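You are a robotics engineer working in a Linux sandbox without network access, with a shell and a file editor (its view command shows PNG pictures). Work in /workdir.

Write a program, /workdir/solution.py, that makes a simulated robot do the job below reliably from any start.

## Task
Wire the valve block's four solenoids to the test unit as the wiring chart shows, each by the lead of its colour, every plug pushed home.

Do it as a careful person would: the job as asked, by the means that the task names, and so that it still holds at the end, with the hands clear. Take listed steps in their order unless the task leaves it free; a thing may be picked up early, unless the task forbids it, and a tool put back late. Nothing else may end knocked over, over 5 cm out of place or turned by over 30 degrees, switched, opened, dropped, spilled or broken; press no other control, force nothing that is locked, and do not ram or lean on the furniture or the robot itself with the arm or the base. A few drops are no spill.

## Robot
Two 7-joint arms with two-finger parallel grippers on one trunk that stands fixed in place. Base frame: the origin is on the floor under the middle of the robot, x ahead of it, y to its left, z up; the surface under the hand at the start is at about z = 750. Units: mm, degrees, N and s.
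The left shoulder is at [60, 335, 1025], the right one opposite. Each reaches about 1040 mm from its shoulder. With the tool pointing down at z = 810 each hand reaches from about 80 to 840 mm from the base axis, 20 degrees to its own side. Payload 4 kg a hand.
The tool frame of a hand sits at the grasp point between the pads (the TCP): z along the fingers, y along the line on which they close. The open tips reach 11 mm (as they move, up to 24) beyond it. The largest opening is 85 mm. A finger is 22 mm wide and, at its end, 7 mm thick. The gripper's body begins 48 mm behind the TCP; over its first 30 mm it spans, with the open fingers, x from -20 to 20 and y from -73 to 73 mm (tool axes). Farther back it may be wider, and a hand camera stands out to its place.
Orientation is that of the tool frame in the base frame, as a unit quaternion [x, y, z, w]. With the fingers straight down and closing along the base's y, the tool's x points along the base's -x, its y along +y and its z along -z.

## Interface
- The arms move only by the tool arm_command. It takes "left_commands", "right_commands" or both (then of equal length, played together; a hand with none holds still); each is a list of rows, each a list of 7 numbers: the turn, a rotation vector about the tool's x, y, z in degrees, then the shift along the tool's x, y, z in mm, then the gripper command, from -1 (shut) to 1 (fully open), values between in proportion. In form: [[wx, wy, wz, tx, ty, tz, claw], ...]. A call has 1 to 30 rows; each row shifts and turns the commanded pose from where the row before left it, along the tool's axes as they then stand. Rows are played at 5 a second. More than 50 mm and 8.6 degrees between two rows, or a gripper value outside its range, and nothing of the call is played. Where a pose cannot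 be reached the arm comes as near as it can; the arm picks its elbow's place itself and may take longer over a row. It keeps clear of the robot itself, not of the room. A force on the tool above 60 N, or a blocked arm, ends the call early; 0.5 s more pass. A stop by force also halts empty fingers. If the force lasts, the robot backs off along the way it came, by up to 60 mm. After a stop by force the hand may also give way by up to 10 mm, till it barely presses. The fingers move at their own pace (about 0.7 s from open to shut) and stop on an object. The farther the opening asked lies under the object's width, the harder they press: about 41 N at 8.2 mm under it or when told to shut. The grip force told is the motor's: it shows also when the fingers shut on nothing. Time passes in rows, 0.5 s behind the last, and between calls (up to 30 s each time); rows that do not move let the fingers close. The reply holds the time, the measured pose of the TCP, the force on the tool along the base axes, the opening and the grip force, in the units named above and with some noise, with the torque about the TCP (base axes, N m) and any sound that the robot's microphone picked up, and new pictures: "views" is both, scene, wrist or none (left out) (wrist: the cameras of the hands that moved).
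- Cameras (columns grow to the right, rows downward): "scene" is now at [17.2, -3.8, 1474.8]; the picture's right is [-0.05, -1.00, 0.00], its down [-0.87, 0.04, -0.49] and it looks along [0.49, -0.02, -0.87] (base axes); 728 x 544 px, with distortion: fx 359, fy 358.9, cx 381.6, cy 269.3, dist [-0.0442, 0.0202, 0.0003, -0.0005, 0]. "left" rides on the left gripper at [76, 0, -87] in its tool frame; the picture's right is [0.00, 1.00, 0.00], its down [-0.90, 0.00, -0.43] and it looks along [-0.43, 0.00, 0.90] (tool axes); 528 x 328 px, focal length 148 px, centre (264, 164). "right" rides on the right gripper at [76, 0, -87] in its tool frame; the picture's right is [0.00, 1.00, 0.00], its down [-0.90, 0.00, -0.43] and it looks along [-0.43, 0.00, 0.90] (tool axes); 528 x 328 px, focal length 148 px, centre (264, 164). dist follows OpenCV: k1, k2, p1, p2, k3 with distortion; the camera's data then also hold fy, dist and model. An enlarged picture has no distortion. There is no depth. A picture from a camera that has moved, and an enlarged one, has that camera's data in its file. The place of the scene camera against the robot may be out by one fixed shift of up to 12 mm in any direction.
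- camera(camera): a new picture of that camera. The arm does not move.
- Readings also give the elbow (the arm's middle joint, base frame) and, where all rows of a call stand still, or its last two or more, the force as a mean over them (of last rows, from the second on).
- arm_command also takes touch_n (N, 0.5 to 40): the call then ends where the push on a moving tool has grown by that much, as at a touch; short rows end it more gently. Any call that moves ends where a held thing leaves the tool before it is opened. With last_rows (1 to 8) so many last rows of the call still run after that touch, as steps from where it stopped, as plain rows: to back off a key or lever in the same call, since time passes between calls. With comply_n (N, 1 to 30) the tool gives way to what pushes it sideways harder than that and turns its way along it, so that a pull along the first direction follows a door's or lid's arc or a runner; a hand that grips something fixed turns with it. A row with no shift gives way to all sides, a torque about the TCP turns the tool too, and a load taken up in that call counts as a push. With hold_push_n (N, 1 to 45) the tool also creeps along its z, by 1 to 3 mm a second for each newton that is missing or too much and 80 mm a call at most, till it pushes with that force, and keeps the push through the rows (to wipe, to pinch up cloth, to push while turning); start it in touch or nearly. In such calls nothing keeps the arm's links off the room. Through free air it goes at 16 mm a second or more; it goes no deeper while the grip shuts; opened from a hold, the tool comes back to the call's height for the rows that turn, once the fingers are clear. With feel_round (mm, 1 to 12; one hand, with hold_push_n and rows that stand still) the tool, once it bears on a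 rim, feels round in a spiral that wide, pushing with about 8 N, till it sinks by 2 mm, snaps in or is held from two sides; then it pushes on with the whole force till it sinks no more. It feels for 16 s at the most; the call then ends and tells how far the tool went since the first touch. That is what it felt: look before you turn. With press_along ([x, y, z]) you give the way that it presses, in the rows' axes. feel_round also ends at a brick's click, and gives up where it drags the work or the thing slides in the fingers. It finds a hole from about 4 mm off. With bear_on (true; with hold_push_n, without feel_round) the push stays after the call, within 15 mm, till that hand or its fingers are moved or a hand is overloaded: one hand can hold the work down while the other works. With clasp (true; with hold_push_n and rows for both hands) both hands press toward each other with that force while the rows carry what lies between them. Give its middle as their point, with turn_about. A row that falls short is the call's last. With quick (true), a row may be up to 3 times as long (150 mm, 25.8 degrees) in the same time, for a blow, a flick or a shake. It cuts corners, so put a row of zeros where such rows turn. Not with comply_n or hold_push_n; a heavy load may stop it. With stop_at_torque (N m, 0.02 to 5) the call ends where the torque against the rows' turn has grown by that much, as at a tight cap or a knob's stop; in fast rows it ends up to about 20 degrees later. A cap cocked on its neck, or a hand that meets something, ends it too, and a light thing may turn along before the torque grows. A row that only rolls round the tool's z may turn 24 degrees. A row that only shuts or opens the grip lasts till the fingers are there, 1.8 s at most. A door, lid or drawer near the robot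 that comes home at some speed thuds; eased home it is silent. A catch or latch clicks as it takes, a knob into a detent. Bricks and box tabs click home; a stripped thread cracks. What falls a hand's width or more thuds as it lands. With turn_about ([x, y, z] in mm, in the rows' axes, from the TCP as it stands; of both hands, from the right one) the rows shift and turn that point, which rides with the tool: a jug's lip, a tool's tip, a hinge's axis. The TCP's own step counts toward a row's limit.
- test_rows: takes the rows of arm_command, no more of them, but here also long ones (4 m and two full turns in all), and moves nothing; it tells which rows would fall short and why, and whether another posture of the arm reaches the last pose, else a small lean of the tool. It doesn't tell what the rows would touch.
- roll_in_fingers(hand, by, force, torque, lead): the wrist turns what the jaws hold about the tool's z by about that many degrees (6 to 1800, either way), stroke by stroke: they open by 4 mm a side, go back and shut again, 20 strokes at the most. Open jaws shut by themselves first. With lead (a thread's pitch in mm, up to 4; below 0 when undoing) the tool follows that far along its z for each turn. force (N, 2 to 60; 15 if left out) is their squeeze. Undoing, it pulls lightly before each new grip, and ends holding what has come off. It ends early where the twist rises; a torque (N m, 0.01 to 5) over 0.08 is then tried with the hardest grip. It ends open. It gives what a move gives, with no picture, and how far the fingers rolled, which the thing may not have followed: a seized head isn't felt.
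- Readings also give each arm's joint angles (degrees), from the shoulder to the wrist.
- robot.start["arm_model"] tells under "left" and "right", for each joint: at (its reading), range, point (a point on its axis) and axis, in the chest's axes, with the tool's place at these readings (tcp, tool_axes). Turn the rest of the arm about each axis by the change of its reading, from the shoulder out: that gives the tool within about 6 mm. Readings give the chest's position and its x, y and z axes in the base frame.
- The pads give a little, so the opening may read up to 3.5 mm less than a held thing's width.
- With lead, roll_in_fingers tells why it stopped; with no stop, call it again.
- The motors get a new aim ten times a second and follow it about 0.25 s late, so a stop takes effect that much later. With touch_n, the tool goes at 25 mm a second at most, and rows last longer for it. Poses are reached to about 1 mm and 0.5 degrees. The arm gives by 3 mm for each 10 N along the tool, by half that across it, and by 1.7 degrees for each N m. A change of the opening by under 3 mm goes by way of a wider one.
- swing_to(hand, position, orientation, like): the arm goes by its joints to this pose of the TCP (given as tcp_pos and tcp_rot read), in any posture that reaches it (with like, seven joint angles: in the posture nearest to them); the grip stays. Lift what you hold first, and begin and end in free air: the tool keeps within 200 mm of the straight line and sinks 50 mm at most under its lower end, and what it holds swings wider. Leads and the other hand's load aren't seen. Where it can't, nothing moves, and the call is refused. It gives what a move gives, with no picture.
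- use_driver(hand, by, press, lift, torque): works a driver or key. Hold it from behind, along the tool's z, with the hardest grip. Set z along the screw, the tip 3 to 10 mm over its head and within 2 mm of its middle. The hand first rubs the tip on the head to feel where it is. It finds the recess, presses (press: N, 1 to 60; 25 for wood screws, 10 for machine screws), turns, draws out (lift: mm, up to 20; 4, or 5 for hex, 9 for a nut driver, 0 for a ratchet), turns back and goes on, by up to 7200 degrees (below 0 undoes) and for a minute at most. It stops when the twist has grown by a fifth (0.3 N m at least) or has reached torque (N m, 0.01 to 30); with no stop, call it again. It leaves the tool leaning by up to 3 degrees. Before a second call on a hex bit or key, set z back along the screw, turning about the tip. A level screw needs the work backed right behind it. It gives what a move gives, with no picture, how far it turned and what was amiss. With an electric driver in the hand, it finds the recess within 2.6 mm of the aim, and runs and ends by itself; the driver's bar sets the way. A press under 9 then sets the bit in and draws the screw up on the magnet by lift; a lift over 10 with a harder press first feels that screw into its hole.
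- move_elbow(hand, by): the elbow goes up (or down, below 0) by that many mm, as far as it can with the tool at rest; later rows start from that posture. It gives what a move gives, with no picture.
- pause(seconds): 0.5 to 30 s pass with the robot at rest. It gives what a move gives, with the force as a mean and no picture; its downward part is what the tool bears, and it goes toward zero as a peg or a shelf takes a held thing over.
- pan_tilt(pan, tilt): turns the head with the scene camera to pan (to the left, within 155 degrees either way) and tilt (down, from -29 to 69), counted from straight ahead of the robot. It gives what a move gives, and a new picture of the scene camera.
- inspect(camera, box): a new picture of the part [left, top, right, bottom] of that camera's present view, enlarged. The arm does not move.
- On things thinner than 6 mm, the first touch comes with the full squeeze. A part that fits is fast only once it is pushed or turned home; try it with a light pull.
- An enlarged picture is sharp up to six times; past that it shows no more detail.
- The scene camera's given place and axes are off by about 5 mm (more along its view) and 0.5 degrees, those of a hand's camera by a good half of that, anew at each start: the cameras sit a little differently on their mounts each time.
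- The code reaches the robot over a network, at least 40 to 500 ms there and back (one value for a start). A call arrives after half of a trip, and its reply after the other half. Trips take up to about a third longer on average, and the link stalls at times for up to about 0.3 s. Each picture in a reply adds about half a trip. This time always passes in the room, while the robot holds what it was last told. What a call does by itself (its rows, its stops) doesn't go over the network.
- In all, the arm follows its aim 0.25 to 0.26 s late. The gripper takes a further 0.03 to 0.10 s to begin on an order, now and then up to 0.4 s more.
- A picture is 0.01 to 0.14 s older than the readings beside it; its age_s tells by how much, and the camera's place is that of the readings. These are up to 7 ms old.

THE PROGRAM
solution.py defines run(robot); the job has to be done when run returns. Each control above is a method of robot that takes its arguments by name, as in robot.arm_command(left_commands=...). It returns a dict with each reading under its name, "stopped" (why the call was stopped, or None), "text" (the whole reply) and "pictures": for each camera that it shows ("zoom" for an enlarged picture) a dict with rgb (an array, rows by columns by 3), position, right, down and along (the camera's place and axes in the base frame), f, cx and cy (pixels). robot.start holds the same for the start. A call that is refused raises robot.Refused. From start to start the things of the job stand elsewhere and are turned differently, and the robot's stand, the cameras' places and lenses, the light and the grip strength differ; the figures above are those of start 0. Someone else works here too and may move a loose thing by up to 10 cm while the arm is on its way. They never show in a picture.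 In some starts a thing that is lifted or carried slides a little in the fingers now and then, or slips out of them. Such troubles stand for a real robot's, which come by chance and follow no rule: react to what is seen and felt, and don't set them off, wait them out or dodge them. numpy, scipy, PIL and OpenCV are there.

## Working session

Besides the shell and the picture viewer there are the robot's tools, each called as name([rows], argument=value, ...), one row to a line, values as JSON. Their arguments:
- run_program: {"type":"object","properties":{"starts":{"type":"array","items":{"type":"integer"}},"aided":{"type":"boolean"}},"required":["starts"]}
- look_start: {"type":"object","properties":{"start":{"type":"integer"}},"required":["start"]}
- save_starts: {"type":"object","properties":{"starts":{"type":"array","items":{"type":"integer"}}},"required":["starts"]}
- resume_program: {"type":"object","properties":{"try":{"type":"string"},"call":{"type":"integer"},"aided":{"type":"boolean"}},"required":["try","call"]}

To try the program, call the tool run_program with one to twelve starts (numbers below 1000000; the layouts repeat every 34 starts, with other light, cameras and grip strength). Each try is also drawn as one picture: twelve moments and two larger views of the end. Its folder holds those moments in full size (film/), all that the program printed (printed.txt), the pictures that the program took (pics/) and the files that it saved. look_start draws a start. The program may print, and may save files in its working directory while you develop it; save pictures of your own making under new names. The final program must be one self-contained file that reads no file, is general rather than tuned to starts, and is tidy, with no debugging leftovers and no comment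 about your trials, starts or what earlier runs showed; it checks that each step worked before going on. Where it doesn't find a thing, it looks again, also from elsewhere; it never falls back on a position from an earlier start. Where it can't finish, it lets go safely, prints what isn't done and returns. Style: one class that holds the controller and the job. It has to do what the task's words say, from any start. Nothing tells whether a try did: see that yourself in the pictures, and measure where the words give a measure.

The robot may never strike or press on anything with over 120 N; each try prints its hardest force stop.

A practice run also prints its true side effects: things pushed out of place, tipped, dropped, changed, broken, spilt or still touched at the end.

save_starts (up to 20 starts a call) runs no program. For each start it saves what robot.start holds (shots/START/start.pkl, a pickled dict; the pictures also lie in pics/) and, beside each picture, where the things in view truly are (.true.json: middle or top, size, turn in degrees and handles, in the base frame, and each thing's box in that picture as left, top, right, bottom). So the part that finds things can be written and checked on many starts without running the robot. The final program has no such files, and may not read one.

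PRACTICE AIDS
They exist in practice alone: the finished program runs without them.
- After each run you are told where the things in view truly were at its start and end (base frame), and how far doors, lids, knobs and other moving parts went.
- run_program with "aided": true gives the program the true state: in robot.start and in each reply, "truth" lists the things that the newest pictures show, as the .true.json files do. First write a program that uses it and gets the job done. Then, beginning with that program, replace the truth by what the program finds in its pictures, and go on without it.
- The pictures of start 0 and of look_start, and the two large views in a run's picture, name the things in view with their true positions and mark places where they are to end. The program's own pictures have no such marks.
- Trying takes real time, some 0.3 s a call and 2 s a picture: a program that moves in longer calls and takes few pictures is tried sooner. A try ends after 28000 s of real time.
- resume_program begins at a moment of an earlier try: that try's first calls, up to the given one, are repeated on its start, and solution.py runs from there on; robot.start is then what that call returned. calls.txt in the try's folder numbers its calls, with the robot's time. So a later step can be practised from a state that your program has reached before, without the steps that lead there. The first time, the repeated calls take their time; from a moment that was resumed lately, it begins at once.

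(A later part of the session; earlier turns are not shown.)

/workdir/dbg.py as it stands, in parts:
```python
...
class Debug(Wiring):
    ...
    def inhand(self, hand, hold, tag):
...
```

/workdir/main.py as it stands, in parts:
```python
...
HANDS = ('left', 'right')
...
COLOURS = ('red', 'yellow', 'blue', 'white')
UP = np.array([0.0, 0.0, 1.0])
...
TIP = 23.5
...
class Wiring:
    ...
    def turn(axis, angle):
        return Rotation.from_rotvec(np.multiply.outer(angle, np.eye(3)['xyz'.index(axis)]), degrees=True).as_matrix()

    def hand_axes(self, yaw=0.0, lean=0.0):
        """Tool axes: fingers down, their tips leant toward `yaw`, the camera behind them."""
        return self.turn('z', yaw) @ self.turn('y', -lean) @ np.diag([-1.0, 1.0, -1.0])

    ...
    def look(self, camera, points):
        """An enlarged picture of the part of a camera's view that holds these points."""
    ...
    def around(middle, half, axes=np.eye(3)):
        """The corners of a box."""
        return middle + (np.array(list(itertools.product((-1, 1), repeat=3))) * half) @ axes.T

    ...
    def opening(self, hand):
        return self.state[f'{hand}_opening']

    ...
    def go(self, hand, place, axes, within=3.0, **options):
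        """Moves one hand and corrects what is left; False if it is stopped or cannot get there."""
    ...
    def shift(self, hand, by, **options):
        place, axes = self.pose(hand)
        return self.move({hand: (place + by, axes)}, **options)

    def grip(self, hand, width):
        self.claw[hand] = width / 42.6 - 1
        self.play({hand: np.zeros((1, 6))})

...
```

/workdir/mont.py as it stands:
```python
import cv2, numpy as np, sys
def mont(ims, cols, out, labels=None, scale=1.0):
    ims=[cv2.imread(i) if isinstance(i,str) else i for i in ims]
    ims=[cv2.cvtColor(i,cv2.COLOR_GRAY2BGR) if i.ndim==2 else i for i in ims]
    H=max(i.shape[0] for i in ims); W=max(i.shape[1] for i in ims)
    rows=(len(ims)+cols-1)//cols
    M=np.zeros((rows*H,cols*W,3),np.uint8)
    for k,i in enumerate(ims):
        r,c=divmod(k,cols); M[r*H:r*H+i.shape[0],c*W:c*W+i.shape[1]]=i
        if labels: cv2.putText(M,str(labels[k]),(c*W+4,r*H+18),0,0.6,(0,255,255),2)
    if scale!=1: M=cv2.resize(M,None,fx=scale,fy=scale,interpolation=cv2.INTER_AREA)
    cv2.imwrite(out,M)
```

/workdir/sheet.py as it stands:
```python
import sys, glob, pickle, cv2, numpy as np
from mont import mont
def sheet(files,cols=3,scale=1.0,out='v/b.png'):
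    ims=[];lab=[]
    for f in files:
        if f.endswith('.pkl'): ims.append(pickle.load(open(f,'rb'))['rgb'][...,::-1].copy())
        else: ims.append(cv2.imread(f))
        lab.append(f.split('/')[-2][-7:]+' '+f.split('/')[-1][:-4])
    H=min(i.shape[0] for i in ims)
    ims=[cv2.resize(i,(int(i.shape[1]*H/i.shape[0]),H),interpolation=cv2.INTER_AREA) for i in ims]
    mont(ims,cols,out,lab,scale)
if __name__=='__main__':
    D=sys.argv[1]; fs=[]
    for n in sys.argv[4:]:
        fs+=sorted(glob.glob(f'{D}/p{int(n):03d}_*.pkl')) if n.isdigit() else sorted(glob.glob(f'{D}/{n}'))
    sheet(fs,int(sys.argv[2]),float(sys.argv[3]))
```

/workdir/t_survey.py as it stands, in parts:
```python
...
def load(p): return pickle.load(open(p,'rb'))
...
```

```bash
cd /workdir; grep -v '^   ' runs/008_start0/log.txt | cut -c1-250 | head -8; grep -A22 -m1 PULL runs/008_start0/log.txt | cut -c1-170; echo; grep -A6 -m3 PULL runs/008_start0/log.txt | tail -7 | cut -c1-170; echo ----1; grep -v '^   ' runs/008_start1/log.txt | cut -c1-250 | sed -n 2,38p | grep -v INHAND.grasp
```

```text
UNITS [([534.58, 91.33, 791.38], 0.2), ([534.38, -209.52, 792.84], 0.06)] {'left': [-1.68, 0.31, -0.84, 0.45, 0.08, -0.46], 'right': [1.23, -4.38, 0.27, -0.02, 0.04, 0.1], 'scene': [-9.11, 1.42, 4.4, -0.06, -0.22, -0.54]}
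SURVEY plan015 red L510 [367, 257, 84] [284, -233, -95] | yellow L510 [237, 223, 105] [350, -262, -78] | blue L510 [538, 295, 89] [474, -197, -95] | white L510 [462, 310, 97] [514, -184, -82]
PULL white [[466.0, 253.0, 84.0], [-135.0, 36.0, 0.0]]
SURVEY plan018 red L510 [367, 257, 83] [284, -233, -95] | yellow L510 [237, 223, 105] [350, -261, -78] | blue L510 [538, 295, 88] [474, -197, -95] | white L515 [331, 348, 92] [506, -110, -58]
PULL blue [[539.0, 250.0, -100.0], [-69.0, 40.0, 0.0]]
SURVEY plan020 red L515 [367, 257, 83] [284, -233, -95] | yellow L510 [237, 223, 105] [350, -262, -78] | blue L510 [538, 295, 88] [474, -197, -96] | white L515 [331, 348, 92] [506, -110, -58]
PULL blue [[540.0, 252.0, -100.0], [-69.0, 40.0, 0.0]]
SURVEY plan022 red L515 [367, 257, 84] [284, -233, -96] | yellow L510 [237, 223, 105] [350, -262, -78] | blue L510 [538, 295, 90] [474, -197, -94] | white L515 [331, 348, 92] [506, -110, -58]
PULL white [[466.0, 253.0, 84.0], [-135.0, 36.0, 0.0]]
   #28 t44 arm_c l  [466.6, 253.1, 924.0] F[0.4, -0.4, -0.4] o21.7 j[17, 22, 8, 103, -4, 55, 89] e1416  
   #29 t45 arm_c l  [464.8, 252.2, 851.6] F[-0.4, -0.4, -0.2] o21.7 j[17, 29, 9, 110, -6, 42, 90] e1392  
   #30 t47 arm_c l {'touch_n': 6} [467.3, 252.7, 815.0] F[0.6, 0.5, 0.8] o21.7 j[15, 33, 7, 111, -7, 36, 92] e1378  
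   pic p016_left
   #32 t50 arm_c l {'touch_n': 6} [467.3, 252.2, 785.2] F[0.7, -0.1, 0.6] o21.7 j[15, 37, 6, 112, -7, 32, 92] e1360  
   #33 t52 arm_c l {'touch_n': 3} [467.2, 252.9, 774.0] F[-0.3, 0.8, 0.9] o21.7 j[15, 38, 6, 112, -7, 30, 92] e1354 stopped in row 8 (left hand): the force on the tool ch
   #34 t53 arm_c l  [467.0, 252.9, 775.1] F[0.3, -0.5, 0.0] o21.7 j[15, 38, 6, 112, -7, 30, 92] e1358  
   #35 t54 arm_c l  [466.8, 252.8, 775.2] F[-0.1, 0.0, -0.4] o3.2 j[15, 38, 6, 113, -7, 29, 92] e1358  
   #36 t56 arm_c l  [467.7, 252.9, 796.6] F[-1.0, -0.7, 0.1] o3.2 j[15, 35, 6, 112, -7, 33, 91] e1368  
   #37 t62 arm_c l {'touch_n': 5} [331.0, 289.3, 797.9] F[0.2, 0.8, 0.4] o3.2 j[11, 25, 4, 138, -5, 17, 92] e1405  
   #38 t64 arm_c l {'touch_n': 4} [331.3, 289.2, 783.4] F[-0.2, 1.1, 0.0] o3.2 j[11, 28, 3, 138, -6, 14, 93] e1399  
   #39 t64 arm_c l  [331.2, 289.2, 783.4] F[0.7, -0.7, 0.8] o22.2 j[11, 28, 3, 138, -6, 14, 93] e1399  
   #40 t66 arm_c l  [332.3, 289.1, 843.4] F[-0.2, 0.4, 0.1] o22.2 j[16, 17, 9, 134, -4, 29, 92] e1427  
   #41 t67 arm_c l  [331.5, 289.0, 901.5] F[-0.1, 0.0, 0.0] o22.2 j[17, 8, 9, 129, -1, 43, 89] e1442  
   #42 t70 arm_c l  [400.8, 500.7, 1079.5] F[-0.9, 0.0, -0.6] o22.2 j[-8, 10, 23, 90, -4, 81, 141] e1440  
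   pic p017_scene_survey
   pic p018_scene_survey
SURVEY plan018 red L510 [367, 257, 83] [284, -233, -95] | yellow L510 [237, 223, 105] [350, -261, -78] | blue L510 [538, 295, 88] [474, -197, -95] | white L515 [331, 348,
PULL blue [[539.0, 250.0, -100.0], [-69.0, 40.0, 0.0]]
   #45 t78 arm_c r  [526.7, 194.9, 936.1] F[0.4, -0.6, 0.4] o22.5 j[48, 72, -5, 2, 5, 106, 34] e1156  
   #46 t80 arm_c r  [526.2, 197.6, 935.5] F[-1.2, -0.2, 0.3] o22.5 j[48, 72, -5, 1, 5, 106, 34] e1156  
   #47 t81 arm_c r  [526.4, 198.6, 934.4] F[-0.2, 0.4, -0.1] o22.5 j[48, 72, -5, 1, 5, 106, 33] e1156  

PULL blue [[540.0, 252.0, -100.0], [-69.0, 40.0, 0.0]]
   #52 t98 arm_c r  [527.2, 195.4, 936.2] F[0.0, -0.4, -0.3] o22.5 j[48, 72, -4, 1, 4, 106, 34] e1154  
   #53 t99 arm_c r  [527.1, 197.4, 935.5] F[0.3, 0.1, 0.1] o22.5 j[48, 72, -4, 2, 4, 106, 34] e1152  
   #54 t100 arm_c r  [526.8, 199.4, 934.5] F[0.2, 0.6, -0.6] o22.5 j[48, 72, -4, 1, 4, 106, 34] e1154  
   #55 t101 arm_c r  [527.1, 201.6, 933.1] F[0.2, -0.3, -0.1] o22.5 j[49, 72, -4, 1, 4, 106, 33] e1154  
   #56 t107 arm_c r  [396.4, -500.4, 1079.5] F[0.0, 0.3, 0.0] o22.5 j[-22, 9, 6, 90, -1, 81, 138] e1444  
   pic p021_scene_survey
----1
SURVEY plan015 red L510 [285, 320, 99] [314, -172, -95] | yellow L510 [354, 233, 81] [276, -256, -96] | blue L510 [478, 93, 82] [425, -398, -94] | white L510 [474, 187, 88] [467, -309, -88]
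PULL blue [[444.0, -36.0, -102.0], [-85.0, -85.0, 0.0]]
SURVEY plan018 red L510 [285, 320, 99] [314, -172, -95] | yellow L510 [354, 233, 81] [276, -256, -96] | blue L510 [421, 0, 62] [425, -448, -105] | white L510 [474, 188, 88] [468, -310, -88]
PULL white [[475.0, -77.0, -82.0], [-225.0, -130.0, 0.0]]
SURVEY plan021 red L510 [285, 320, 100] [314, -172, -95] | yellow L510 [354, 233, 81] [276, -256, -96] | blue L515 [397, 15, 65] [429, -465, -80] | white L510 [403, -18, 40] [429, -324, -10]
PICK left yellow [353.7 233.   80.5] 2.0
INHAND carried [-1.4  0.  20.8] true-belief [ 1.1  0.6 -0.8] tilt 90 yaw -89.0 size [18.0, 16.0, 46.0]
INSERT True off [ 1.8 -0.3  1.6]
SURVEY plan026 red L510 [285, 320, 99] [314, -172, -94] | yellow L530 - [278, -252, -101] | blue L515 [397, 16, 64] [429, -465, -79] | white L510 [402, -18, 37] [429, -324, -10]
PICK right yellow [ 277.9 -252.  -100.7] 5.5
INHAND carried [-2.  -0.  24.4] true-belief [ 0.9  0.2 -0.3] tilt 89 yaw -91.0 size [18.0, 16.0, 46.0]
INSERT True off [ 2.2 -0.   1. ]
SURVEY plan031 red L510 [285, 320, 99] [314, -172, -95] | yellow L540 - - | blue L515 [448, -3, 60] [429, -465, -79] | white L515 [452, -52, 31] [422, -332, -11]
PICK right blue [ 428.9 -465.5  -78.6] 2.0
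INHAND carried [-2.   0.  20.5] true-belief [ 2.1 -0.1 -0.5] tilt 90 yaw -90.0 size [18.0, 16.0, 46.0]
INSERT True off [ 3.2 -0.2  0.6]
SURVEY plan036 red L510 [285, 320, 99] [314, -172, -95] | yellow L535 - - | blue L250 [449, -2, 58] - | white L160 [457, -53, 26] [423, -178, -119]
PICK left blue [449.3  -2.5  57.8] 5.5
INHAND carried [-1.3 -0.  24.1] true-belief [ 2.   0.3 -2.2] tilt 98 yaw -90.0 size [18.0, 16.0, 46.0]
INSERT True off [ 2.3 -0.6 -1.4]
SURVEY plan041 red L505 [285, 320, 98] [314, -172, -94] | yellow L535 - - | blue L525 - - | white L155 [473, -63, -11] [421, -155, -152]
PICK right white [ 420.7 -154.6 -151.7] 5.5
INHAND carried [-2.3 -0.  24.1] true-belief [-0.5  0.5  0. ] tilt 90 yaw 89.0 size [18.0, 16.0, 46.0]
INSERT False off [-18.8   0.9   2.4]
SURVEY plan046 red L510 [285, 320, 96] [351, -172, -67] | yellow L535 - - | blue L525 - - | white L510 [469, -53, 23] [442, -241, 160]
PICK left white [ 441.8 -241.3  160.3] 2.0
PICK FAILED
SURVEY plan048 red L510 [285, 320, 96] [351, -172, -67] | yellow L535 - - | blue L525 - - | white L490 [469, -53, 23] [442, -242, 161]
PICK left white [ 442.2 -241.6  160.9] 2.0
PICK FAILED
SURVEY plan050 red L510 [285, 320, 96] [351, -172, -67] | yellow L535 - - | blue L525 - - | white L495 [469, -53, 24] [442, -241, 161]
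PICK left white [ 441.8 -241.5  160.7] 2.0
```

```bash
cd /workdir && grep -B8 -m1 'PICK FAILED' runs/008_start3/log.txt | cut -c1-230; grep -B14 -m1 'INSERT False' runs/008_start3/log.txt | cut -c1-330; echo ---6; grep -v '^   ' runs/008_start6/log.txt | cut -c1-230 | sed -n 2,44p | grep -v 'INHAND.grasp'; grep -B9 -m2 'PICK FAILED' runs/008_start6/log.txt | cut -c1-200
```

```text
   #255 t473 arm_c r {'touch_n': 5} [246.8, -304.2, 809.3] F[0.1, -0.2, 0.1] o29.6 j[-23, 58, -86, 145, 66, 74, -28] e1251  
   #256 t473 arm_c r {'touch_n': 5} [248.6, -303.6, 806.7] F[-0.5, 0.2, 0.6] o29.6 j[-23, 60, -86, 145, 67, 75, -28] e1241  
   #257 t474 arm_c r {'touch_n': 5} [249.6, -303.5, 805.0] F[0.2, 0.5, 0.4] o29.6 j[-22, 61, -86, 145, 67, 76, -29] e1237  
   #258 t475 arm_c r {'touch_n': 5} [249.1, -303.0, 803.8] F[1.0, 0.7, -0.8] o29.6 j[-22, 61, -86, 145, 67, 76, -29] e1236  
   #259 t476 arm_c r {'touch_n': 4} [250.1, -303.0, 795.9] F[0.2, 0.4, -0.2] o29.6 j[-22, 64, -86, 145, 69, 78, -32] e1214  
   #260 t477 arm_c r {'touch_n': 4} [250.1, -302.7, 793.0] F[-0.2, -0.6, 0.2] o29.6 j[-22, 65, -86, 145, 70, 79, -31] e1207  
   #261 t478 arm_c r {'touch_n': 4} [250.6, -302.8, 791.1] F[-0.4, -0.2, 1.1] o29.6 j[-21, 66, -86, 145, 70, 80, -32] e1199  
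   #262 t478 arm_c r {'touch_n': 4} [250.8, -302.7, 788.5] F[-0.2, -0.4, -0.1] o29.6 j[-21, 67, -86, 145, 71, 80, -32] e1200  
PICK FAILED
   #167 t300 arm_c l {'touch_n': 6} [487.9, 66.8, 815.1] F[-0.3, -0.2, -1.3] o18.0 j[24, 38, -18, 105, 37, 33, 112] e1358  
   #168 t301 arm_c l  [499.6, 68.6, 815.0] F[-0.8, 0.4, -0.4] o18.0 j[23, 39, -18, 104, 38, 33, 112] e1353  
   #169 t302 arm_c l  [499.0, 67.0, 814.5] F[-0.2, -0.5, -0.1] o18.0 j[23, 39, -18, 104, 38, 33, 112] e1355  
   #170 t303 arm_c l  [499.3, 66.8, 814.8] F[-0.6, 0.6, 0.2] o18.0 j[23, 39, -19, 103, 37, 34, 113] e1354  
   #171 t304 arm_c l  [499.4, 66.8, 815.8] F[-0.4, -0.3, -0.4] o18.0 j[23, 39, -19, 103, 37, 34, 113] e1354  
   #172 t318 arm_c l {'hold_push_n': 20, 'feel_round': 6} [521.3, 66.3, 810.7] F[-0.4, 0.2, -1.7] o18.0 j[15, 45, -26, 93, 31, 44, 124] e1322 stopped in row 10 (left hand): it sank and bears again, or is held from two sides; the commanded pose is now the measured one ['the left tool went since the first touch: [7.8, -0.9, -4.2]'
   #173 t320 arm_c l  [505.8, 67.1, 810.5] F[0.4, 0.5, -0.1] o18.0 j[16, 44, -26, 96, 32, 43, 122] e1333  
   #174 t322 arm_c l {'touch_n': 6} [488.2, 67.3, 814.8] F[0.2, -0.6, 0.0] o18.0 j[25, 38, -17, 106, 38, 32, 111] e1360  
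   #175 t323 arm_c l  [499.4, 66.7, 814.0] F[-0.8, 0.0, 0.2] o18.0 j[23, 39, -18, 103, 37, 34, 113] e1351  
   #176 t324 arm_c l  [499.4, 66.8, 815.1] F[0.4, 0.3, 0.3] o18.0 j[23, 39, -18, 103, 37, 34, 113] e1354  
   #177 t325 arm_c l  [499.1, 67.9, 815.1] F[0.1, -0.3, 0.2] o18.0 j[24, 39, -18, 104, 37, 33, 113] e1354  
   #178 t326 arm_c l  [499.3, 67.0, 815.2] F[0.0, 0.6, 0.7] o18.0 j[23, 39, -18, 103, 37, 34, 113] e1352  
   #179 t334 arm_c l {'hold_push_n': 20, 'feel_round': 8} [520.2, 66.3, 809.7] F[-1.2, -0.5, 0.2] o18.0 j[18, 43, -23, 96, 33, 40, 120] e1336 stopped in row 10 (left hand): it sank and bears again, or is held from two sides; the commanded pose is now the measured one ['the left tool went since the first touch: [6.3, -0.9, -4.2]'
   #180 t336 arm_c l  [504.3, 66.9, 809.3] F[-0.2, 0.0, 0.2] o18.0 j[19, 42, -23, 99, 34, 39, 118] e1342  
INSERT False off [-10.2  -0.4  -6.1]
---6
SURVEY plan015 red L525 - [385, -311, -97] | yellow L510 [332, 325, 84] [281, -167, -96] | blue L505 [409, 197, 109] [516, -282, -80] | white L515 [498, 302, 93] [521, -193, -87]
PULL red [[485.0, 40.0, 71.0], [-160.0, 0.0, 0.0]]
SURVEY plan018 red L515 [417, 135, 41] [385, -312, -87] | yellow L510 [332, 325, 84] [281, -167, -96] | blue L510 [388, 170, 61] [497, -248, -51] | white L510 [498, 301, 92] [520, -193, -86]
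PULL white [[517.0, 25.0, 98.0], [-242.0, -140.0, 0.0]]
SURVEY plan021 red L515 [408, 137, 41] [385, -312, -85] | yellow L515 [332, 325, 85] [282, -168, -97] | blue L515 [388, 170, 59] [497, -251, -42] | white L515 [416, 111, 45] [461, -194, 3]
PICK left yellow [332.3 325.3  84.6] 2.0
INHAND carried [-1.7 -0.  21.1] true-belief [-0.7  0.2  0.2] tilt 90 yaw -89.0 size [18.0, 16.0, 46.0]
INSERT True off [1.7 1.  0.8]
SURVEY plan026 red L515 [409, 139, 42] [385, -312, -84] | yellow L535 - [283, -164, -94] | blue L535 - [497, -251, -41] | white L510 [416, 111, 47] [461, -194, 3]
PICK right yellow [ 282.7 -163.8  -93.7] 5.5
INHAND carried [-1.5 -0.  24.5] true-belief [ 3.   0.4 -1.3] tilt 91 yaw -90.0 size [18.0, 16.0, 46.0]
INSERT True off [ 4.7  0.1 -0.1]
SURVEY plan031 red L510 [412, 140, 46] [385, -312, -85] | yellow L535 - - | blue L520 [404, 164, 58] [499, -255, -41] | white L515 [439, 117, 93] [607, -324, -32]
PICK right white [ 607.5 -323.6  -31.6] 2.0
INHAND carried [-1.3  0.  21.2] true-belief [ 3.5  0.1 -1.7] tilt 90 yaw -90.0 size [18.0, 16.0, 46.0]
INSERT True off [4.1 0.7 0.8]
SURVEY plan036 red L510 [412, 140, 46] [385, -312, -86] | yellow L535 - - | blue L525 [404, 164, 57] [499, -255, -40] | white L525 [440, 120, 101] -
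PICK left white [439.5 120.  100.9] 5.5
PICK FAILED
SURVEY plan039 red L515 [412, 140, 47] [385, -313, -85] | yellow L535 - - | blue L525 [404, 164, 57] [499, -255, -42] | white L525 [440, 120, 102] -
PICK left white [439.5 119.9 101.6] 5.5
INHAND carried [-2.5  0.  24.3] true-belief [ 1.5 -0.4 -1.2] tilt 91 yaw -90.0 size [18.0, 16.0, 46.0]
INSERT True off [3.1 1.1 0.8]
SURVEY plan044 red L515 [412, 140, 46] [385, -312, -85] | yellow L475 - - | blue L520 [404, 164, 57] [499, -255, -41] | white L545 - -
PULL blue [[455.0, -216.0, -45.0], [-69.0, -40.0, 0.0]]
SURVEY plan047 red L515 [412, 140, 46] [385, -313, -88] | yellow L475 - - | blue L515 [403, 162, 59] [418, -303, -52] | white L545 - -
PULL blue [[357.0, -174.0, -76.0], [-58.0, -16.0, 0.0]]
SURVEY plan050 red L515 [413, 140, 55] [380, -317, -79] | yellow L475 - - | blue L520 [389, 144, 69] [399, -295, -27] | white L545 - -
PULL blue [[331.0, -240.0, -51.0], [-52.0, -30.0, 0.0]]
SURVEY plan053 red L515 [410, 139, 53] [343, -331, -83] | yellow L475 - - | blue L510 [374, 117, 70] [359, -304, -19] | white L545 - -
PULL blue [[313.0, -284.0, -31.0], [-52.0, -30.0, 0.0]]
SURVEY plan056 red L515 [410, 139, 53] [342, -331, -81] | yellow L475 - - | blue L515 [368, 110, 69] [308, -353, -58] | white L545 - -
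PICK right blue [ 308.4 -353.4  -58.1] 2.0
PICK FAILED
SURVEY plan059 red L515 [410, 139, 53] [342, -331, -81] | yellow L475 - - | blue L515 [368, 110, 69] [308, -353, -58] | white L545 - -
PICK right blue [ 308.4 -353.4  -58.1] 2.0
PICK FAILED
SURVEY plan062 red L515 [410, 139, 53] [342, -331, -82] | yellow L475 - - | blue L510 [368, 110, 69] [308, -353, -58] | white L545 - -
PICK right blue [ 308.2 -353.4  -58.1] 2.0
   #130 t289 arm_c r  [401.1, -498.7, 1079.7] F[0.2, 0.1, 0.4] o27.1 j[-49, 12, -27, 89, 5, 81, 131] e1437  
   pic p035_scene_survey
   pic p036_scene_survey
SURVEY plan036 red L510 [412, 140, 46] [385, -312, -86] | yellow L535 - - | blue L525 [404, 164, 57] [499, -255, -40] | white L525 [440, 120, 101] -
PICK left white [439.5 120.  100.9] 5.5
   #133 t298 arm_c l  [439.6, 111.2, 931.6] F[0.4, -0.1, 0.6] o30.0 j[26, 32, -17, 88, 18, 73, 31] e1381  
   #134 t300 arm_c l  [441.6, 112.5, 855.0] F[0.7, -0.5, 0.5] o30.0 j[27, 38, -15, 93, 20, 63, 28] e1356  
   #135 t302 arm_c l {'touch_n': 6} [441.2, 112.7, 821.4] F[0.1, -0.6, 0.9] o30.0 j[27, 41, -14, 95, 22, 57, 26] e1344  
   pic p037_left_pick
PICK FAILED
--
   pic p057_right_pick
   #249 t522 arm_c r {'touch_n': 5} [307.8, -347.1, 815.1] F[-0.2, -0.9, 0.4] o30.1 j[-39, 56, -86, 145, 77, 74, 20] e1264  
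   #250 t523 arm_c r {'touch_n': 5} [308.5, -346.9, 813.1] F[-0.1, -0.3, -0.3] o30.1 j[-38, 57, -86, 145, 77, 75, 20] e1258  
   #251 t524 arm_c r {'touch_n': 5} [308.4, -346.9, 810.4] F[0.2, 0.5, 0.0] o30.1 j[-38, 58, -85, 145, 78, 74, 20] e1254  
   #252 t525 arm_c r {'touch_n': 5} [308.8, -346.9, 809.1] F[0.0, -0.6, 0.4] o30.1 j[-38, 58, -86, 145, 78, 75, 19] e1252  
   #253 t526 arm_c r {'touch_n': 4} [309.8, -346.7, 806.1] F[-0.6, -0.3, 0.0] o30.1 j[-38, 60, -86, 145, 78, 77, 18] e1241  
   #254 t527 arm_c r {'touch_n': 4} [309.6, -346.9, 802.9] F[0.3, -0.4, -0.9] o30.1 j[-37, 61, -86, 145, 79, 78, 18] e1234  
   #255 t528 arm_c r {'touch_n': 4} [310.5, -345.9, 800.0] F[0.3, 0.3, 0.8] o30.1 j[-37, 62, -86, 145, 80, 78, 18] e1227  
   #256 t530 arm_c r {'touch_n': 4} [310.5, -345.7, 797.8] F[-0.5, 0.5, -0.2] o30.1 j[-37, 63, -86, 145, 80, 79, 17] e1219  
PICK FAILED
```

```bash
cd /workdir && grep -n "heard" runs/008_start*/log.txt | grep -v "heard: snap'" | cut -c1-260; grep -A22 'PICK left white \[439.5 119.9' runs/008_start6/log.txt | cut -c1-200;  grep -B30 -m1 'INSERT False' runs/008_start3/log.txt | grep -v '   #' | cut -c1-200; grep -h 'INHAND' runs/008_start*/log.txt | paste - - | awk '{print}' | sed 's/INHAND//g; s/size \[18.0, 16.0, 46.0\]//g; s/true-belief//g' | cut -c1-150 | head -40; python3 sheet.py runs/008_start6 3 0.5 plan015.png plan018.png plan021.png plan026.png plan031.png plan036.png plan044.png plan047.png plan056.png
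```

```text
runs/008_start6/log.txt:189:   #162 t352 arm_c l  [499.0, 114.2, 898.7] F[-0.8, -2.2, -1.6] o27.2 j[1, 36, -45, 100, 41, 53, 116] e1371  ['heard: pop']
runs/008_start6/log.txt:190:   #163 t355 arm_c l  [404.4, 501.2, 1079.5] F[-0.8, 0.1, 0.9] o27.2 j[-54, 13, -34, 88, 8, 81, 129] e1435  ['heard: pop']
PICK left white [439.5 119.9 101.6] 5.5
   #142 t317 arm_c l  [441.8, 111.9, 929.4] F[-0.2, 1.2, -0.3] o30.0 j[25, 33, -18, 87, 19, 74, 30] e1379  
   #143 t318 arm_c l  [440.6, 113.4, 854.5] F[-0.6, 0.2, 0.1] o30.0 j[26, 39, -17, 93, 22, 63, 26] e1358  
   #144 t321 arm_c l {'touch_n': 6} [441.1, 113.1, 821.1] F[-0.6, 0.0, -0.6] o30.0 j[26, 41, -16, 96, 23, 57, 25] e1345  
   pic p040_left_pick
   #146 t323 arm_c l {'touch_n': 5} [440.6, 114.7, 802.3] F[0.2, -0.2, 0.1] o30.0 j[26, 43, -16, 96, 24, 55, 25] e1329  
   #147 t325 arm_c l {'touch_n': 4} [439.1, 114.3, 780.6] F[-0.3, 0.1, 0.6] o30.0 j[27, 45, -15, 98, 26, 52, 24] e1320  
   #148 t327 arm_c l {'touch_n': 4} [440.3, 114.3, 780.7] F[-0.6, -0.1, 0.2] o30.0 j[27, 46, -15, 97, 25, 53, 24] e1322  
   #149 t328 arm_c l {'touch_n': 4} [440.2, 114.3, 780.6] F[0.6, -0.4, 0.3] o30.0 j[27, 46, -15, 97, 25, 52, 24] e1322  
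   #150 t329 arm_c l  [440.2, 114.3, 780.6] F[-0.1, 0.1, -0.6] o17.9 j[27, 46, -15, 97, 25, 52, 24] e1322  
   pic p041_left_grasp
INHAND grasp [-2.5  0.  24.3] true-belief [ 1.4 -0.  -0.7] tilt 90 yaw 9.0 size [18.0, 16.0, 46.0]
   #152 t333 arm_c l {'touch_n': 6} [439.9, 114.5, 836.2] F[-0.1, 0.0, 0.3] o17.9 j[26, 40, -17, 95, 23, 60, 27] e1347  
   #153 t337 arm_c l {'touch_n': 6} [471.2, 117.4, 839.1] F[0.1, 0.3, -0.6] o17.9 j[6, 36, -37, 113, 53, 37, 101] e1371  
   pic p042_left_carried
INHAND carried [-2.5  0.  24.3] true-belief [ 1.5 -0.4 -1.2] tilt 91 yaw -90.0 size [18.0, 16.0, 46.0]
   #155 t340 arm_c l {'touch_n': 6} [486.1, 116.1, 813.4] F[0.1, 0.4, 0.2] o17.9 j[7, 40, -35, 111, 56, 36, 100] e1351  
   #156 t341 arm_c l  [499.3, 116.3, 813.9] F[-0.9, 0.7, -0.3] o17.9 j[7, 40, -35, 109, 56, 37, 102] e1346  
   #157 t342 arm_c l  [499.0, 117.3, 814.2] F[-0.1, -1.0, -0.9] o17.9 j[7, 40, -35, 109, 56, 36, 102] e1348  
   #158 t344 arm_c l  [498.0, 117.2, 813.0] F[-0.8, 0.2, -0.1] o17.9 j[6, 40, -35, 109, 55, 36, 102] e1348  
   #159 t345 arm_c l  [498.9, 117.2, 812.9] F[-0.6, 0.9, -0.8] o17.9 j[7, 40, -34, 109, 56, 36, 101] e1347  
   #160 t349 arm_c l {'hold_push_n': 20, 'feel_round': 4} [516.3, 117.4, 814.9] F[-0.6, -0.2, -0.4] o17.9 j[4, 44, -38, 102, 50, 44, 110] e1331 stopped in row 10 (left hand): it sank and bears again, 
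INSERT True off [3.1 1.1 0.8]
   pic p041_left_grasp
INHAND grasp [-1.5 -0.  24.4] true-belief [ 7.8  0.2 -6.5] tilt 97 yaw -84.0 size [18.0, 16.0, 46.0]
   pic p042_left_carried
INHAND carried [-1.5 -0.  24.4] true-belief [ 6.8  0.5 -7. ] tilt 97 yaw -89.0 size [18.0, 16.0, 46.0]
INSERT False off [-10.2  -0.4  -6.1]
 grasp [-1.4  0.  20.8]  [ 1.8 -0.5 -0.5] tilt 90 yaw -8.0 	 carried [-1.4  0.  20.8]  [ 1.1  0.6 -0.8] tilt 90 yaw -89.0 
 grasp [-2.  -0.  24.4]  [ 0.5  0.  -1.2] tilt 88 yaw 172.0 	 carried [-2.  -0.  24.4]  [ 0.9  0.2 -0.3] tilt 89 yaw -91.0 
 grasp [-2.   0.  20.5]  [ 2.5 -0.5 -0.6] tilt 90 yaw -168.0 	 carried [-2.   0.  20.5]  [ 2.1 -0.1 -0.5] tilt 90 yaw -90.0 
 grasp [-1.3 -0.  24.1]  [ 1.6 -0.1 -2.5] tilt 98 yaw -35.0 	 carried [-1.3 -0.  24.1]  [ 2.   0.3 -2.2] tilt 98 yaw -90.0 
 grasp [-2.3 -0.  24.1]  [-1.3 -0.4  0.3] tilt 90 yaw -63.0 	 carried [-2.3 -0.  24.1]  [-0.5  0.5  0. ] tilt 90 yaw 89.0 
 grasp [-2.1 -0.  20.6]  [ 1.5  0.1 -0.4] tilt 90 yaw 179.0 	 carried [-2.1 -0.  20.6]  [ 1.1 -0.4  0.3] tilt 94 yaw -91.0 
 grasp [-1.7  0.  24.1]  [ 1.   0.2 -0.2] tilt 90 yaw 0.0 	 carried [-1.7  0.  24.1]  [ 1.  -0.1 -0.2] tilt 90 yaw -90.0 
 grasp [-1.9 -0.  20.5]  [ 1.9  0.1 -0.5] tilt 90 yaw -2.0 	 carried [-1.9 -0.  20.5]  [ 3.1 -0.2  2.2] tilt 101 yaw -90.0 
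 grasp [-2.5  0.  20.2]  [ 2.4  0.2 -0.6] tilt 90 yaw 176.0 	 carried [-2.5  0.  20.2]  [ 2.1  0.3 -0.9] tilt 90 yaw -91.0 
 grasp [-2.1 -0.  20. ]  [ 1.8  0.1 -0.4] tilt 90 yaw 178.0 	 carried [-2.1 -0.  20. ]  [ 2.1  0.4 -0.1] tilt 90 yaw -91.0 
 grasp [-2.3 -0.  21. ]  [ 1.5  0.3 -0.4] tilt 90 yaw -17.0 	 carried [-2.3 -0.  21. ]  [ 0.8  0.  -0.4] tilt 90 yaw -90.0 
 grasp [-2.3  0.  21. ]  [ 0.8 -0.2 -0.2] tilt 90 yaw -11.0 	 carried [-2.3  0.  21. ]  [ 1.  -0.5 -0.2] tilt 92 yaw -90.0 
 grasp [-1.6  0.  21.1]  [-0.4 -0.   0.1] tilt 90 yaw 178.0 	 carried [-1.6  0.  21.1]  [ 0.2  0.3 -0.4] tilt 94 yaw -90.0 
 grasp [-1.9  0.  24.7]  [ 1.4  0.2 -0.7] tilt 90 yaw 3.0 	 carried [-1.9  0.  24.7]  [ 1.2 -0.1 -0.7] tilt 90 yaw -90.0 
 grasp [-2.1 -0.  24.1]  [ 2.6  0.6 -1. ] tilt 90 yaw -179.0 	 carried [-2.1 -0.  24.1]  [ 2.9 -0.2 -1.1] tilt 90 yaw -90.0 
 grasp [-2.2  0.  21.1]  [ 0.5 -0.2 -0.5] tilt 90 yaw 174.0 	 carried [-2.2  0.  21.1]  [ 1.3  0.4 -0.7] tilt 90 yaw -90.0 
 grasp [-1.8  0.  20.9]  [ 1.1 -0.5 -0.7] tilt 90 yaw -20.0 	 carried [-1.8  0.  20.9]  [ 1.4  0.2 -0.9] tilt 90 yaw -90.0 
 grasp [-2.1  0.  20.8]  [ 1.6 -0.2 -0.8] tilt 90 yaw -28.0 	 carried [-2.1  0.  20.8]  [ 2.  -0.1 -1.5] tilt 90 yaw -90.0 
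 grasp [-2.  -0.  20.2]  [ 1.8 -0.2 -0.8] tilt 90 yaw 171.0 	 carried [-2.  -0.  20.2]  [ 1.7  0.4 -1.1] tilt 90 yaw -90.0 
 grasp [-2.1 -0.  21.1]  [ 0.2 -0.1 -0.4] tilt 90 yaw 15.0 	 carried [-2.1 -0.  21.1]  [ 0.4 -0.3 -0.1] tilt 90 yaw -90.0 
 grasp [-1.3 -0.  24.3]  [ 0.7 -0.5 -0.6] tilt 89 yaw -172.0 	 carried [-1.3 -0.  24.3]  [ 0.2  0.3 -0.6] tilt 89 yaw -91.0 
 grasp [-1.8 -0.  20.3]  [ 1.7 -0.2  0.1] tilt 90 yaw -156.0 	 carried [-1.8 -0.  20.3]  [ 1.9 -0.2  0.8] tilt 90 yaw -90.0 
 grasp [-1.9  0.  20.5]  [ 2.7 -0.2 -0.1] tilt 90 yaw 5.0 	 carried [-1.9  0.  20.5]  [ 1.7 -0.6 -0.6] tilt 89 yaw -89.0 
 grasp [-1.9 -0.  24.5]  [ 1.8 -0.3 -1. ] tilt 87 yaw -106.0 	 carried [-1.9 -0.  24.5]  [ 1.5  0.1 -0.8] tilt 87 yaw -90.0 
 grasp [-1.5 -0.  24.4]  [ 7.8  0.2 -6.5] tilt 97 yaw -84.0 	 carried [-1.5 -0.  24.4]  [ 6.8  0.5 -7. ] tilt 97 yaw -89.0 
 grasp [-2.2  0.  24.4]  [ 4.9  0.1 -3.8] tilt 94 yaw -86.0 	 carried [-2.2  0.  24.4]  [ 5.3 -0.3 -3.3] tilt 94 yaw -90.0 
 grasp [-2.4  0.  20.4]  [ 2.9 -0.3 -0.2] tilt 90 yaw -13.0 	 carried [-2.4  0.  20.4]  [ 2.2  0.1 -0.2] tilt 90 yaw -89.0 
 grasp [-2.1  0.  20.7]  [ 2.9 -0.1 -0.2] tilt 90 yaw 178.0 	 carried [-2.1  0.  20.7]  [ 3.5 -0.1 -0.8] tilt 90 yaw -91.0 
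 grasp [-1.7 -0.  21.1]  [-0.2  0.  -0.3] tilt 90 yaw -7.0 	 carried [-1.7 -0.  21.1]  [-0.7  0.2  0.2] tilt 90 yaw -89.0 
 grasp [-1.5 -0.  24.5]  [ 3.4  0.2 -1.2] tilt 91 yaw 176.0 	 carried [-1.5 -0.  24.5]  [ 3.   0.4 -1.3] tilt 91 yaw -90.0 
 grasp [-1.3  0.  21.2]  [ 3.4  0.2 -1.2] tilt 90 yaw -117.0 	 carried [-1.3  0.  21.2]  [ 3.5  0.1 -1.7] tilt 90 yaw -90.0 
 grasp [-2.5  0.  24.3]  [ 1.4 -0.  -0.7] tilt 90 yaw 9.0 	 carried [-2.5  0.  24.3]  [ 1.5 -0.4 -1.2] tilt 91 yaw -90.0 
```

View /workdir/v/b.png

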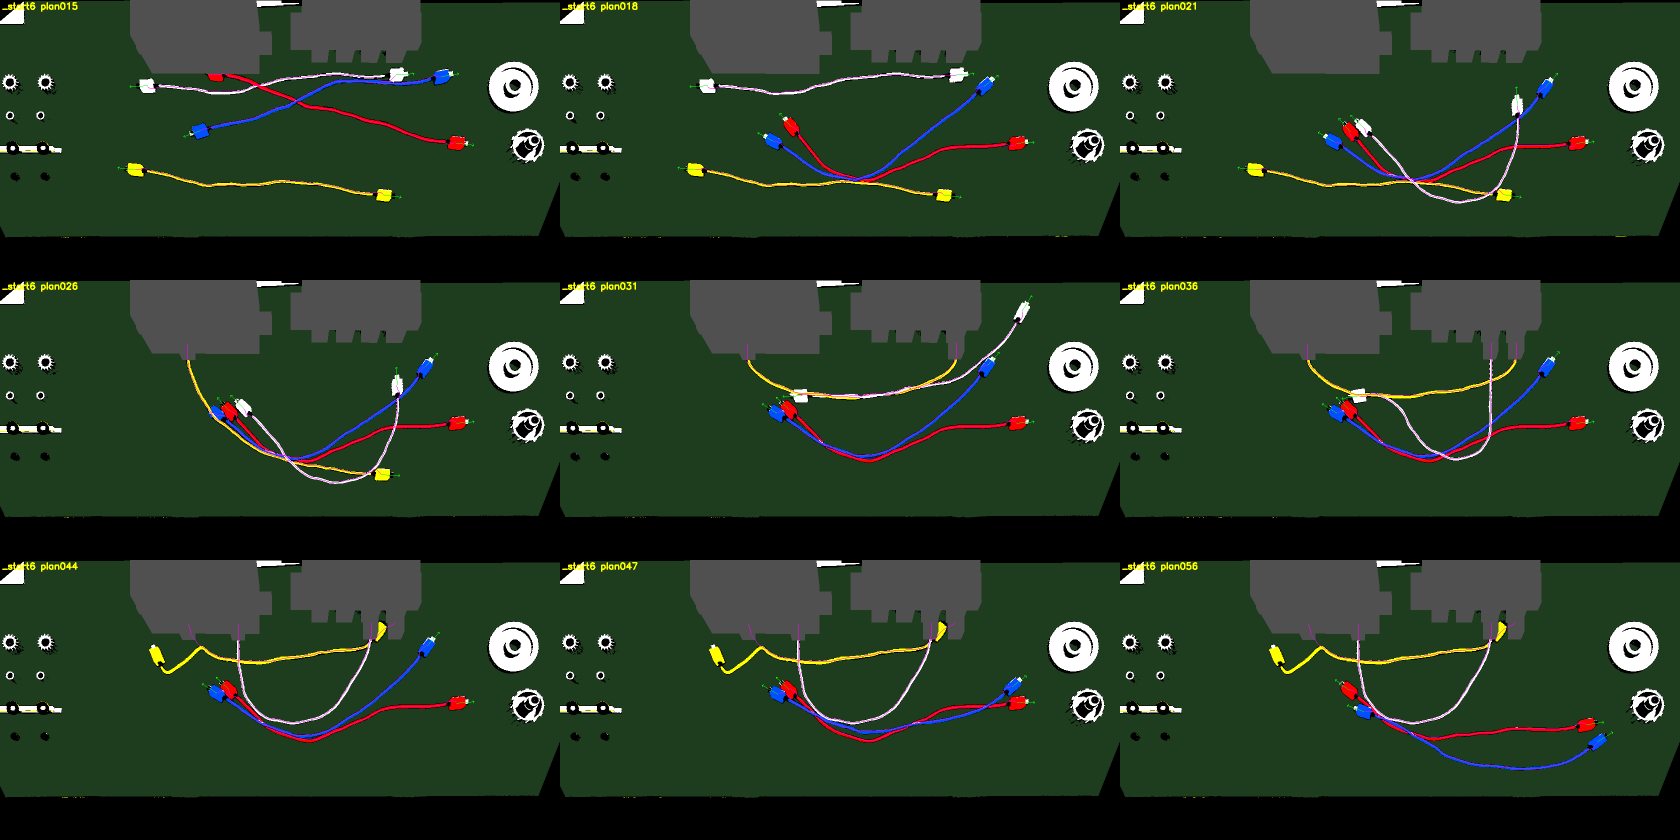

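```bash
cd /workdir && python3 - <<'E'
import glob
from sheet import sheet
g=lambda D,n: glob.glob(f'runs/008_start{D}/p{n:03d}_*.pkl')[0]
sheet([g(6,37),g(6,41),g(6,42),g(3,40),g(3,41),g(3,42)],3,1.0)
E
grep -n -B12 -A1 'grasp \[-1.9 -0.  20.5\].*yaw -2.0' runs/008_start*/log.txt | grep -v '#' | cut -c1-200
```

```text
runs/008_start11/log.txt-128-SURVEY plan031 red L530 - - | yellow L515 [390, 227, 88] [370, -270, -93] | blue L510 [480, 191, 92] [471, -307, -91] | white L515 [592, 350, 78] [512, -135, -68]
runs/008_start11/log.txt-129-PICK left yellow [389.8 226.9  88.1] 2.0
runs/008_start11/log.txt-133-   pic p032_left_pick
runs/008_start11/log.txt-139-   pic p033_left_grasp
runs/008_start11/log.txt:140:INHAND grasp [-1.9 -0.  20.5] true-belief [ 1.9  0.1 -0.5] tilt 90 yaw -2.0 size [18.0, 16.0, 46.0]
```

View /workdir/v/b.png

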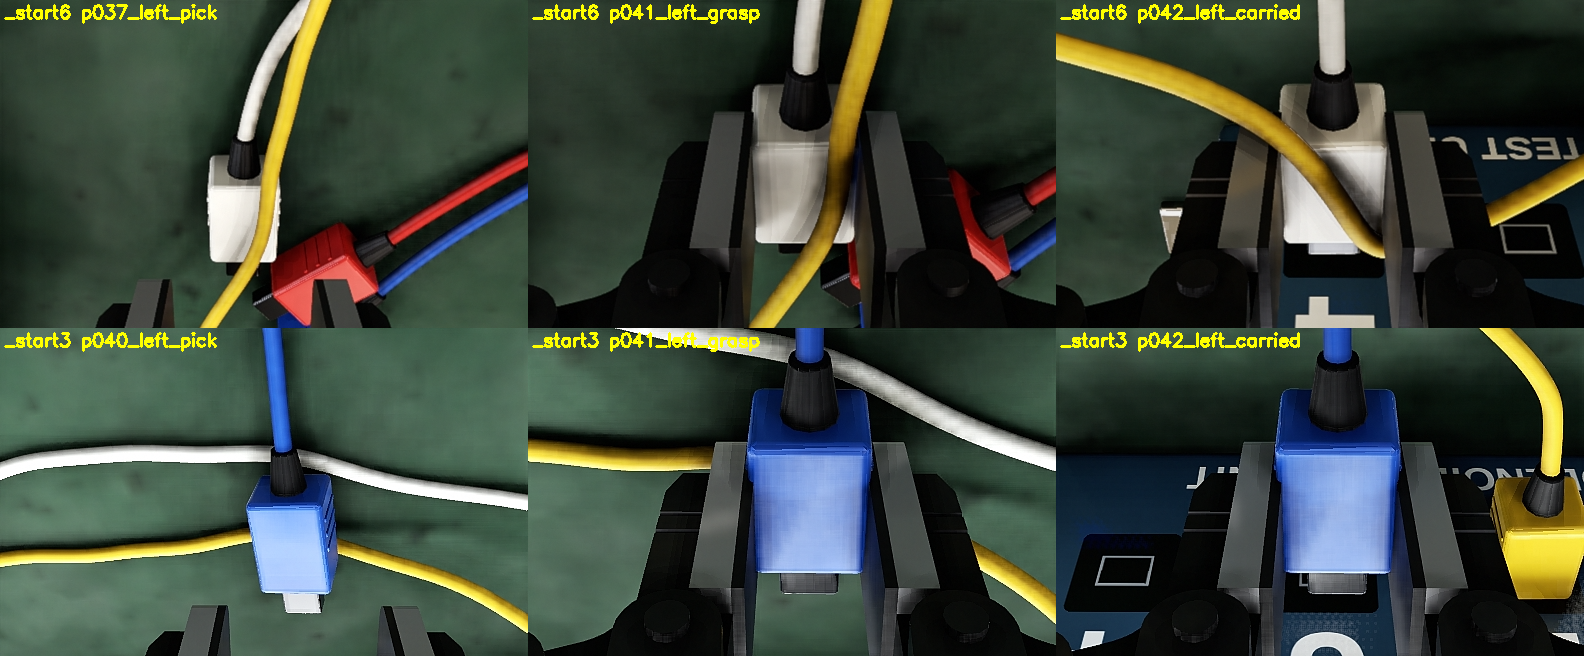

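```bash
cd /workdir && cat > t_tab.py <<'E'
import json, numpy as np
REF={'splined hub':(370,-540),'apply piston':(495,-523)}
for s in range(20):
    import glob
    T=[t for f in glob.glob(f'shots/{s}/pics/*.true.json') for t in json.load(open(f))['things']]
    off=None
    for t in T:
        if t['name'] in REF: off=np.array(t['centre'][:2])-REF[t['name']]
    if off is None:
        c=[t['centre'] for t in T if t['name']=='pin cap']; off=np.array([min(p[0] for p in c)-320,min(p[1] for p in c)-410]) if c else np.zeros(2)
    P={(t['name'][0],tuple(t['centre'][:2]),t['yaw']) for t in T if 'plug' in t['name']}
    out=[f"{n}{535+off[0]-c[0]:.0f}@{c[1]-off[1]:.0f}/{(y+90+180)%360-180:.0f}" for n,c,y in sorted(P,key=lambda p:-p[1][0]) if 535+off[0]-c[0]<70]
    near=[f"{n}{c[0]:.0f},{c[1]:.0f}" for n,c,y in P if np.hypot(c[0]-60,abs(c[1])-335)<260]
    print(s,off,len(P),out,'near shoulder',near)
E
python3 t_tab.py
```

```text
0 [0. 0.] 8 ['b-5@293/87', 'w21@-184/-82', 'b61@-197/-93'] near shoulder ['r285,-232', 'y238,221']
1 [0. 0.] 8 ['b57@93/80', 'w60@187/89', 'w68@-309/-91'] near shoulder ['y277,-256', 'r286,319']
2 [  50. -100.] 8 ['b52@-250/-78', 'y55@292/80'] near shoulder []
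3 [0. 0.] 8 ['b28@-302/-90', 'b30@194/90', 'y60@-393/-87'] near shoulder ['r247,-309']
4 [0. 0.] 8 ['y-21@-280/-82', 'w-2@130/73', 'w2@-340/-73', 'y49@211/98'] near shoulder []
5 [  0. -50.] 8 [] near shoulder ['r234,-240', 'r238,256']
6 [  0. 100.] 8 ['r11@67/82', 'w16@-291/-88', 'b19@-381/-78', 'w36@203/92'] near shoulder []
7 [0. 0.] 8 ['w10@-368/-88', 'w28@128/92'] near shoulder []
8 [0. 0.] 8 [] near shoulder ['r247,-252', 'r270,243']
9 [ 50. 100.] 8 ['b32@-217/-82', 'w52@-353/-84'] near shoulder []
10 [ 50. -50.] 8 ['w53@271/85'] near shoulder []
11 [100.   0.] 8 ['w46@301/90', 'w50@-195/-90'] near shoulder []
12 [0. 0.] 8 ['y24@-116/-84', 'w27@345/109'] near shoulder ['r253,-179', 'r275,316']
13 [0. 0.] 8 ['b26@77/53', 'y34@-237/-81', 'w67@174/70'] near shoulder ['r280,-332']
14 [50.  0.] 8 ['w-25@-332/-81', 'w55@158/99'] near shoulder ['y301,294']
15 [0. 0.] 8 ['b-7@64/80', 'w-5@-304/-100'] near shoulder []
16 [  0. -50.] 8 ['w-58@-400/-71', 'w49@84/104', 'b51@254/88', 'b53@-240/-91'] near shoulder []
17 [0. 0.] 8 [] near shoulder ['r265,-361']
18 [0. 0.] 8 ['b24@-384/-86', 'w53@-316/-85', 'b64@107/92'] near shoulder []
19 [0. 0.] 8 ['w27@-233/-84'] near shoulder ['y306,264', 'b296,-238']
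```

```bash
cd /workdir && grep UNITS runs/008_start3/log.txt runs/008_start6/log.txt | cut -c1-330; sed -n 24,28p runs/008_start3/calls.txt; cat > exp.py <<'E'


def run(robot):
    d = Debug(robot)
    d.views.update({h: dict(f=147.6, cx=264, cy=164, rgb=np.zeros((328, 528))) for h in HANDS})
    d.units = [(np.array([535, 90, 791.5]), np.eye(3)), (np.array([535, -210, 791.5]), np.eye(3))]
    d.chart = dict(zip(COLOURS, [(0, 1), (1, 3), (2, 0), (3, 2)]))
    def true(colour, near, hand):
        d.look(hand, d.around(np.r_[near[:2], 758], [45, 45, 0]))
        t = min([t for t in d.truth if t['name'] == colour + ' plug'], key=lambda t: np.linalg.norm(np.array(t['centre'][:2]) - near[:2]))
        print('   true', t['centre'], t['yaw'], t['tilt'], t['foot_top_z'])
        return np.r_[t['centre'][:2], t['yaw'] + 90]
    def pose(plug, gap, roll, spin, width):
        frame = d.turn('z', plug[2]); axes = frame @ d.turn('x', roll) @ d.turn('z', spin) @ d.hand_axes(0, 14)
        low = (d.around([0, 0, TIP], [11, width / 2 + 7, 0]) @ axes[2]).min()
        return np.r_[plug[:2], 758] - frame[:, 0] * 1 - axes[:, 0] * -2 + axes[:, 2] * (750 + gap - low - 758) / axes[2, 2], axes
    hand = 'left'; plug = np.array([367, 73, 90.]); d.colour = 'yellow'
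    for roll in (-8, -14, -20, -26):
        place, axes = pose(plug, 1.5, roll, 0, 28)
        d.claw[hand] = 28 / 42.6 - 1
        d.go(hand, place - axes[:, 2] * 60, axes)
        plug = true('yellow', plug, hand)
        place, axes = pose(plug, 1.5, roll, 0, 28)
        d.go(hand, place - axes[:, 2] * 22, axes, within=1, touch_n=5)
        d.go(hand, place, axes, within=0.7, touch_n=4)
        d.grip(hand, 0); o = d.opening(hand)
        d.shift(hand, UP * 30)
        place, axes = d.pose(hand)
        print('roll', roll, axes[:, 2].round(2), o, d.opening(hand))
        d.inhand(hand, (np.array([-2, 0, 20.]), None), 'roll')
        d.shift(hand, -UP * 29); d.grip(hand, 28); d.shift(hand, UP * 40)
    true('yellow', plug, hand)
    d.shift(hand, UP * 80)
    plug = np.array([505, 194, 90.]); d.colour = 'blue'
    place, axes = pose(plug, 10, 0, -90, 36)
    d.claw[hand] = 36 / 42.6 - 1
    d.go(hand, place - axes[:, 2] * 60, axes)
    plug = true('blue', plug, hand)
    for k in range(3):
        place, axes = pose(plug, 10, 0, -90, 36)
        d.go(hand, place - axes[:, 2] * 22, axes, within=1, touch_n=5)
        ok = d.go(hand, place - UP * (0, 1.5, 5)[k], axes, within=0.7, touch_n=3)
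        z = d.pose(hand)[0][2] - place[2]
        d.grip(hand, 0); o = d.opening(hand)
        d.inhand(hand, (np.array([-2, 0, 20.]), None), 'ends')
        d.shift(hand, UP * 6)
        d.shift(hand, [-35, 0, 0], touch_n=5)
        print('ends', ok, round(z, 1), o, d.opening(hand))
        d.shift(hand, -UP * 5); d.grip(hand, 36); d.shift(hand, UP * 40)
        plug = true('blue', plug - [35, 0, 0], hand)
E
cat main.py dbg.py exp.py > solution.py
```

```text
runs/008_start3/log.txt:UNITS [([533.94, 91.32, 791.52], 0.04), ([534.19, -210.19, 792.53], -0.03)] {'left': [-2.2, 2.35, 2.55, 0.17, 0.17, -0.22], 'right': [-1.77, 2.18, -2.61, -0.18, 0.05, 0.13], 'scene': [-6.74, 10.12, -4.07, -0.29, -0.23, -0.22]}
runs/008_start6/log.txt:UNITS [([534.33, 188.76, 790.67], -0.12), ([534.84, -110.49, 791.66], -0.15)] {'left': [-1.02, 0.09, -5.26, 0.04, -0.05, 0.16], 'right': [-1.37, 0.31, -2.07, -0.07, 0.22, 0.02], 'scene': [-8.03, 2.06, 4.79, -0.08, -0.25, -0.14]}
24 37.7 s arm_command
25 38.0 s inspect
26 38.3 s inspect
27 38.5 s inspect
28 46.5 s arm_command
```

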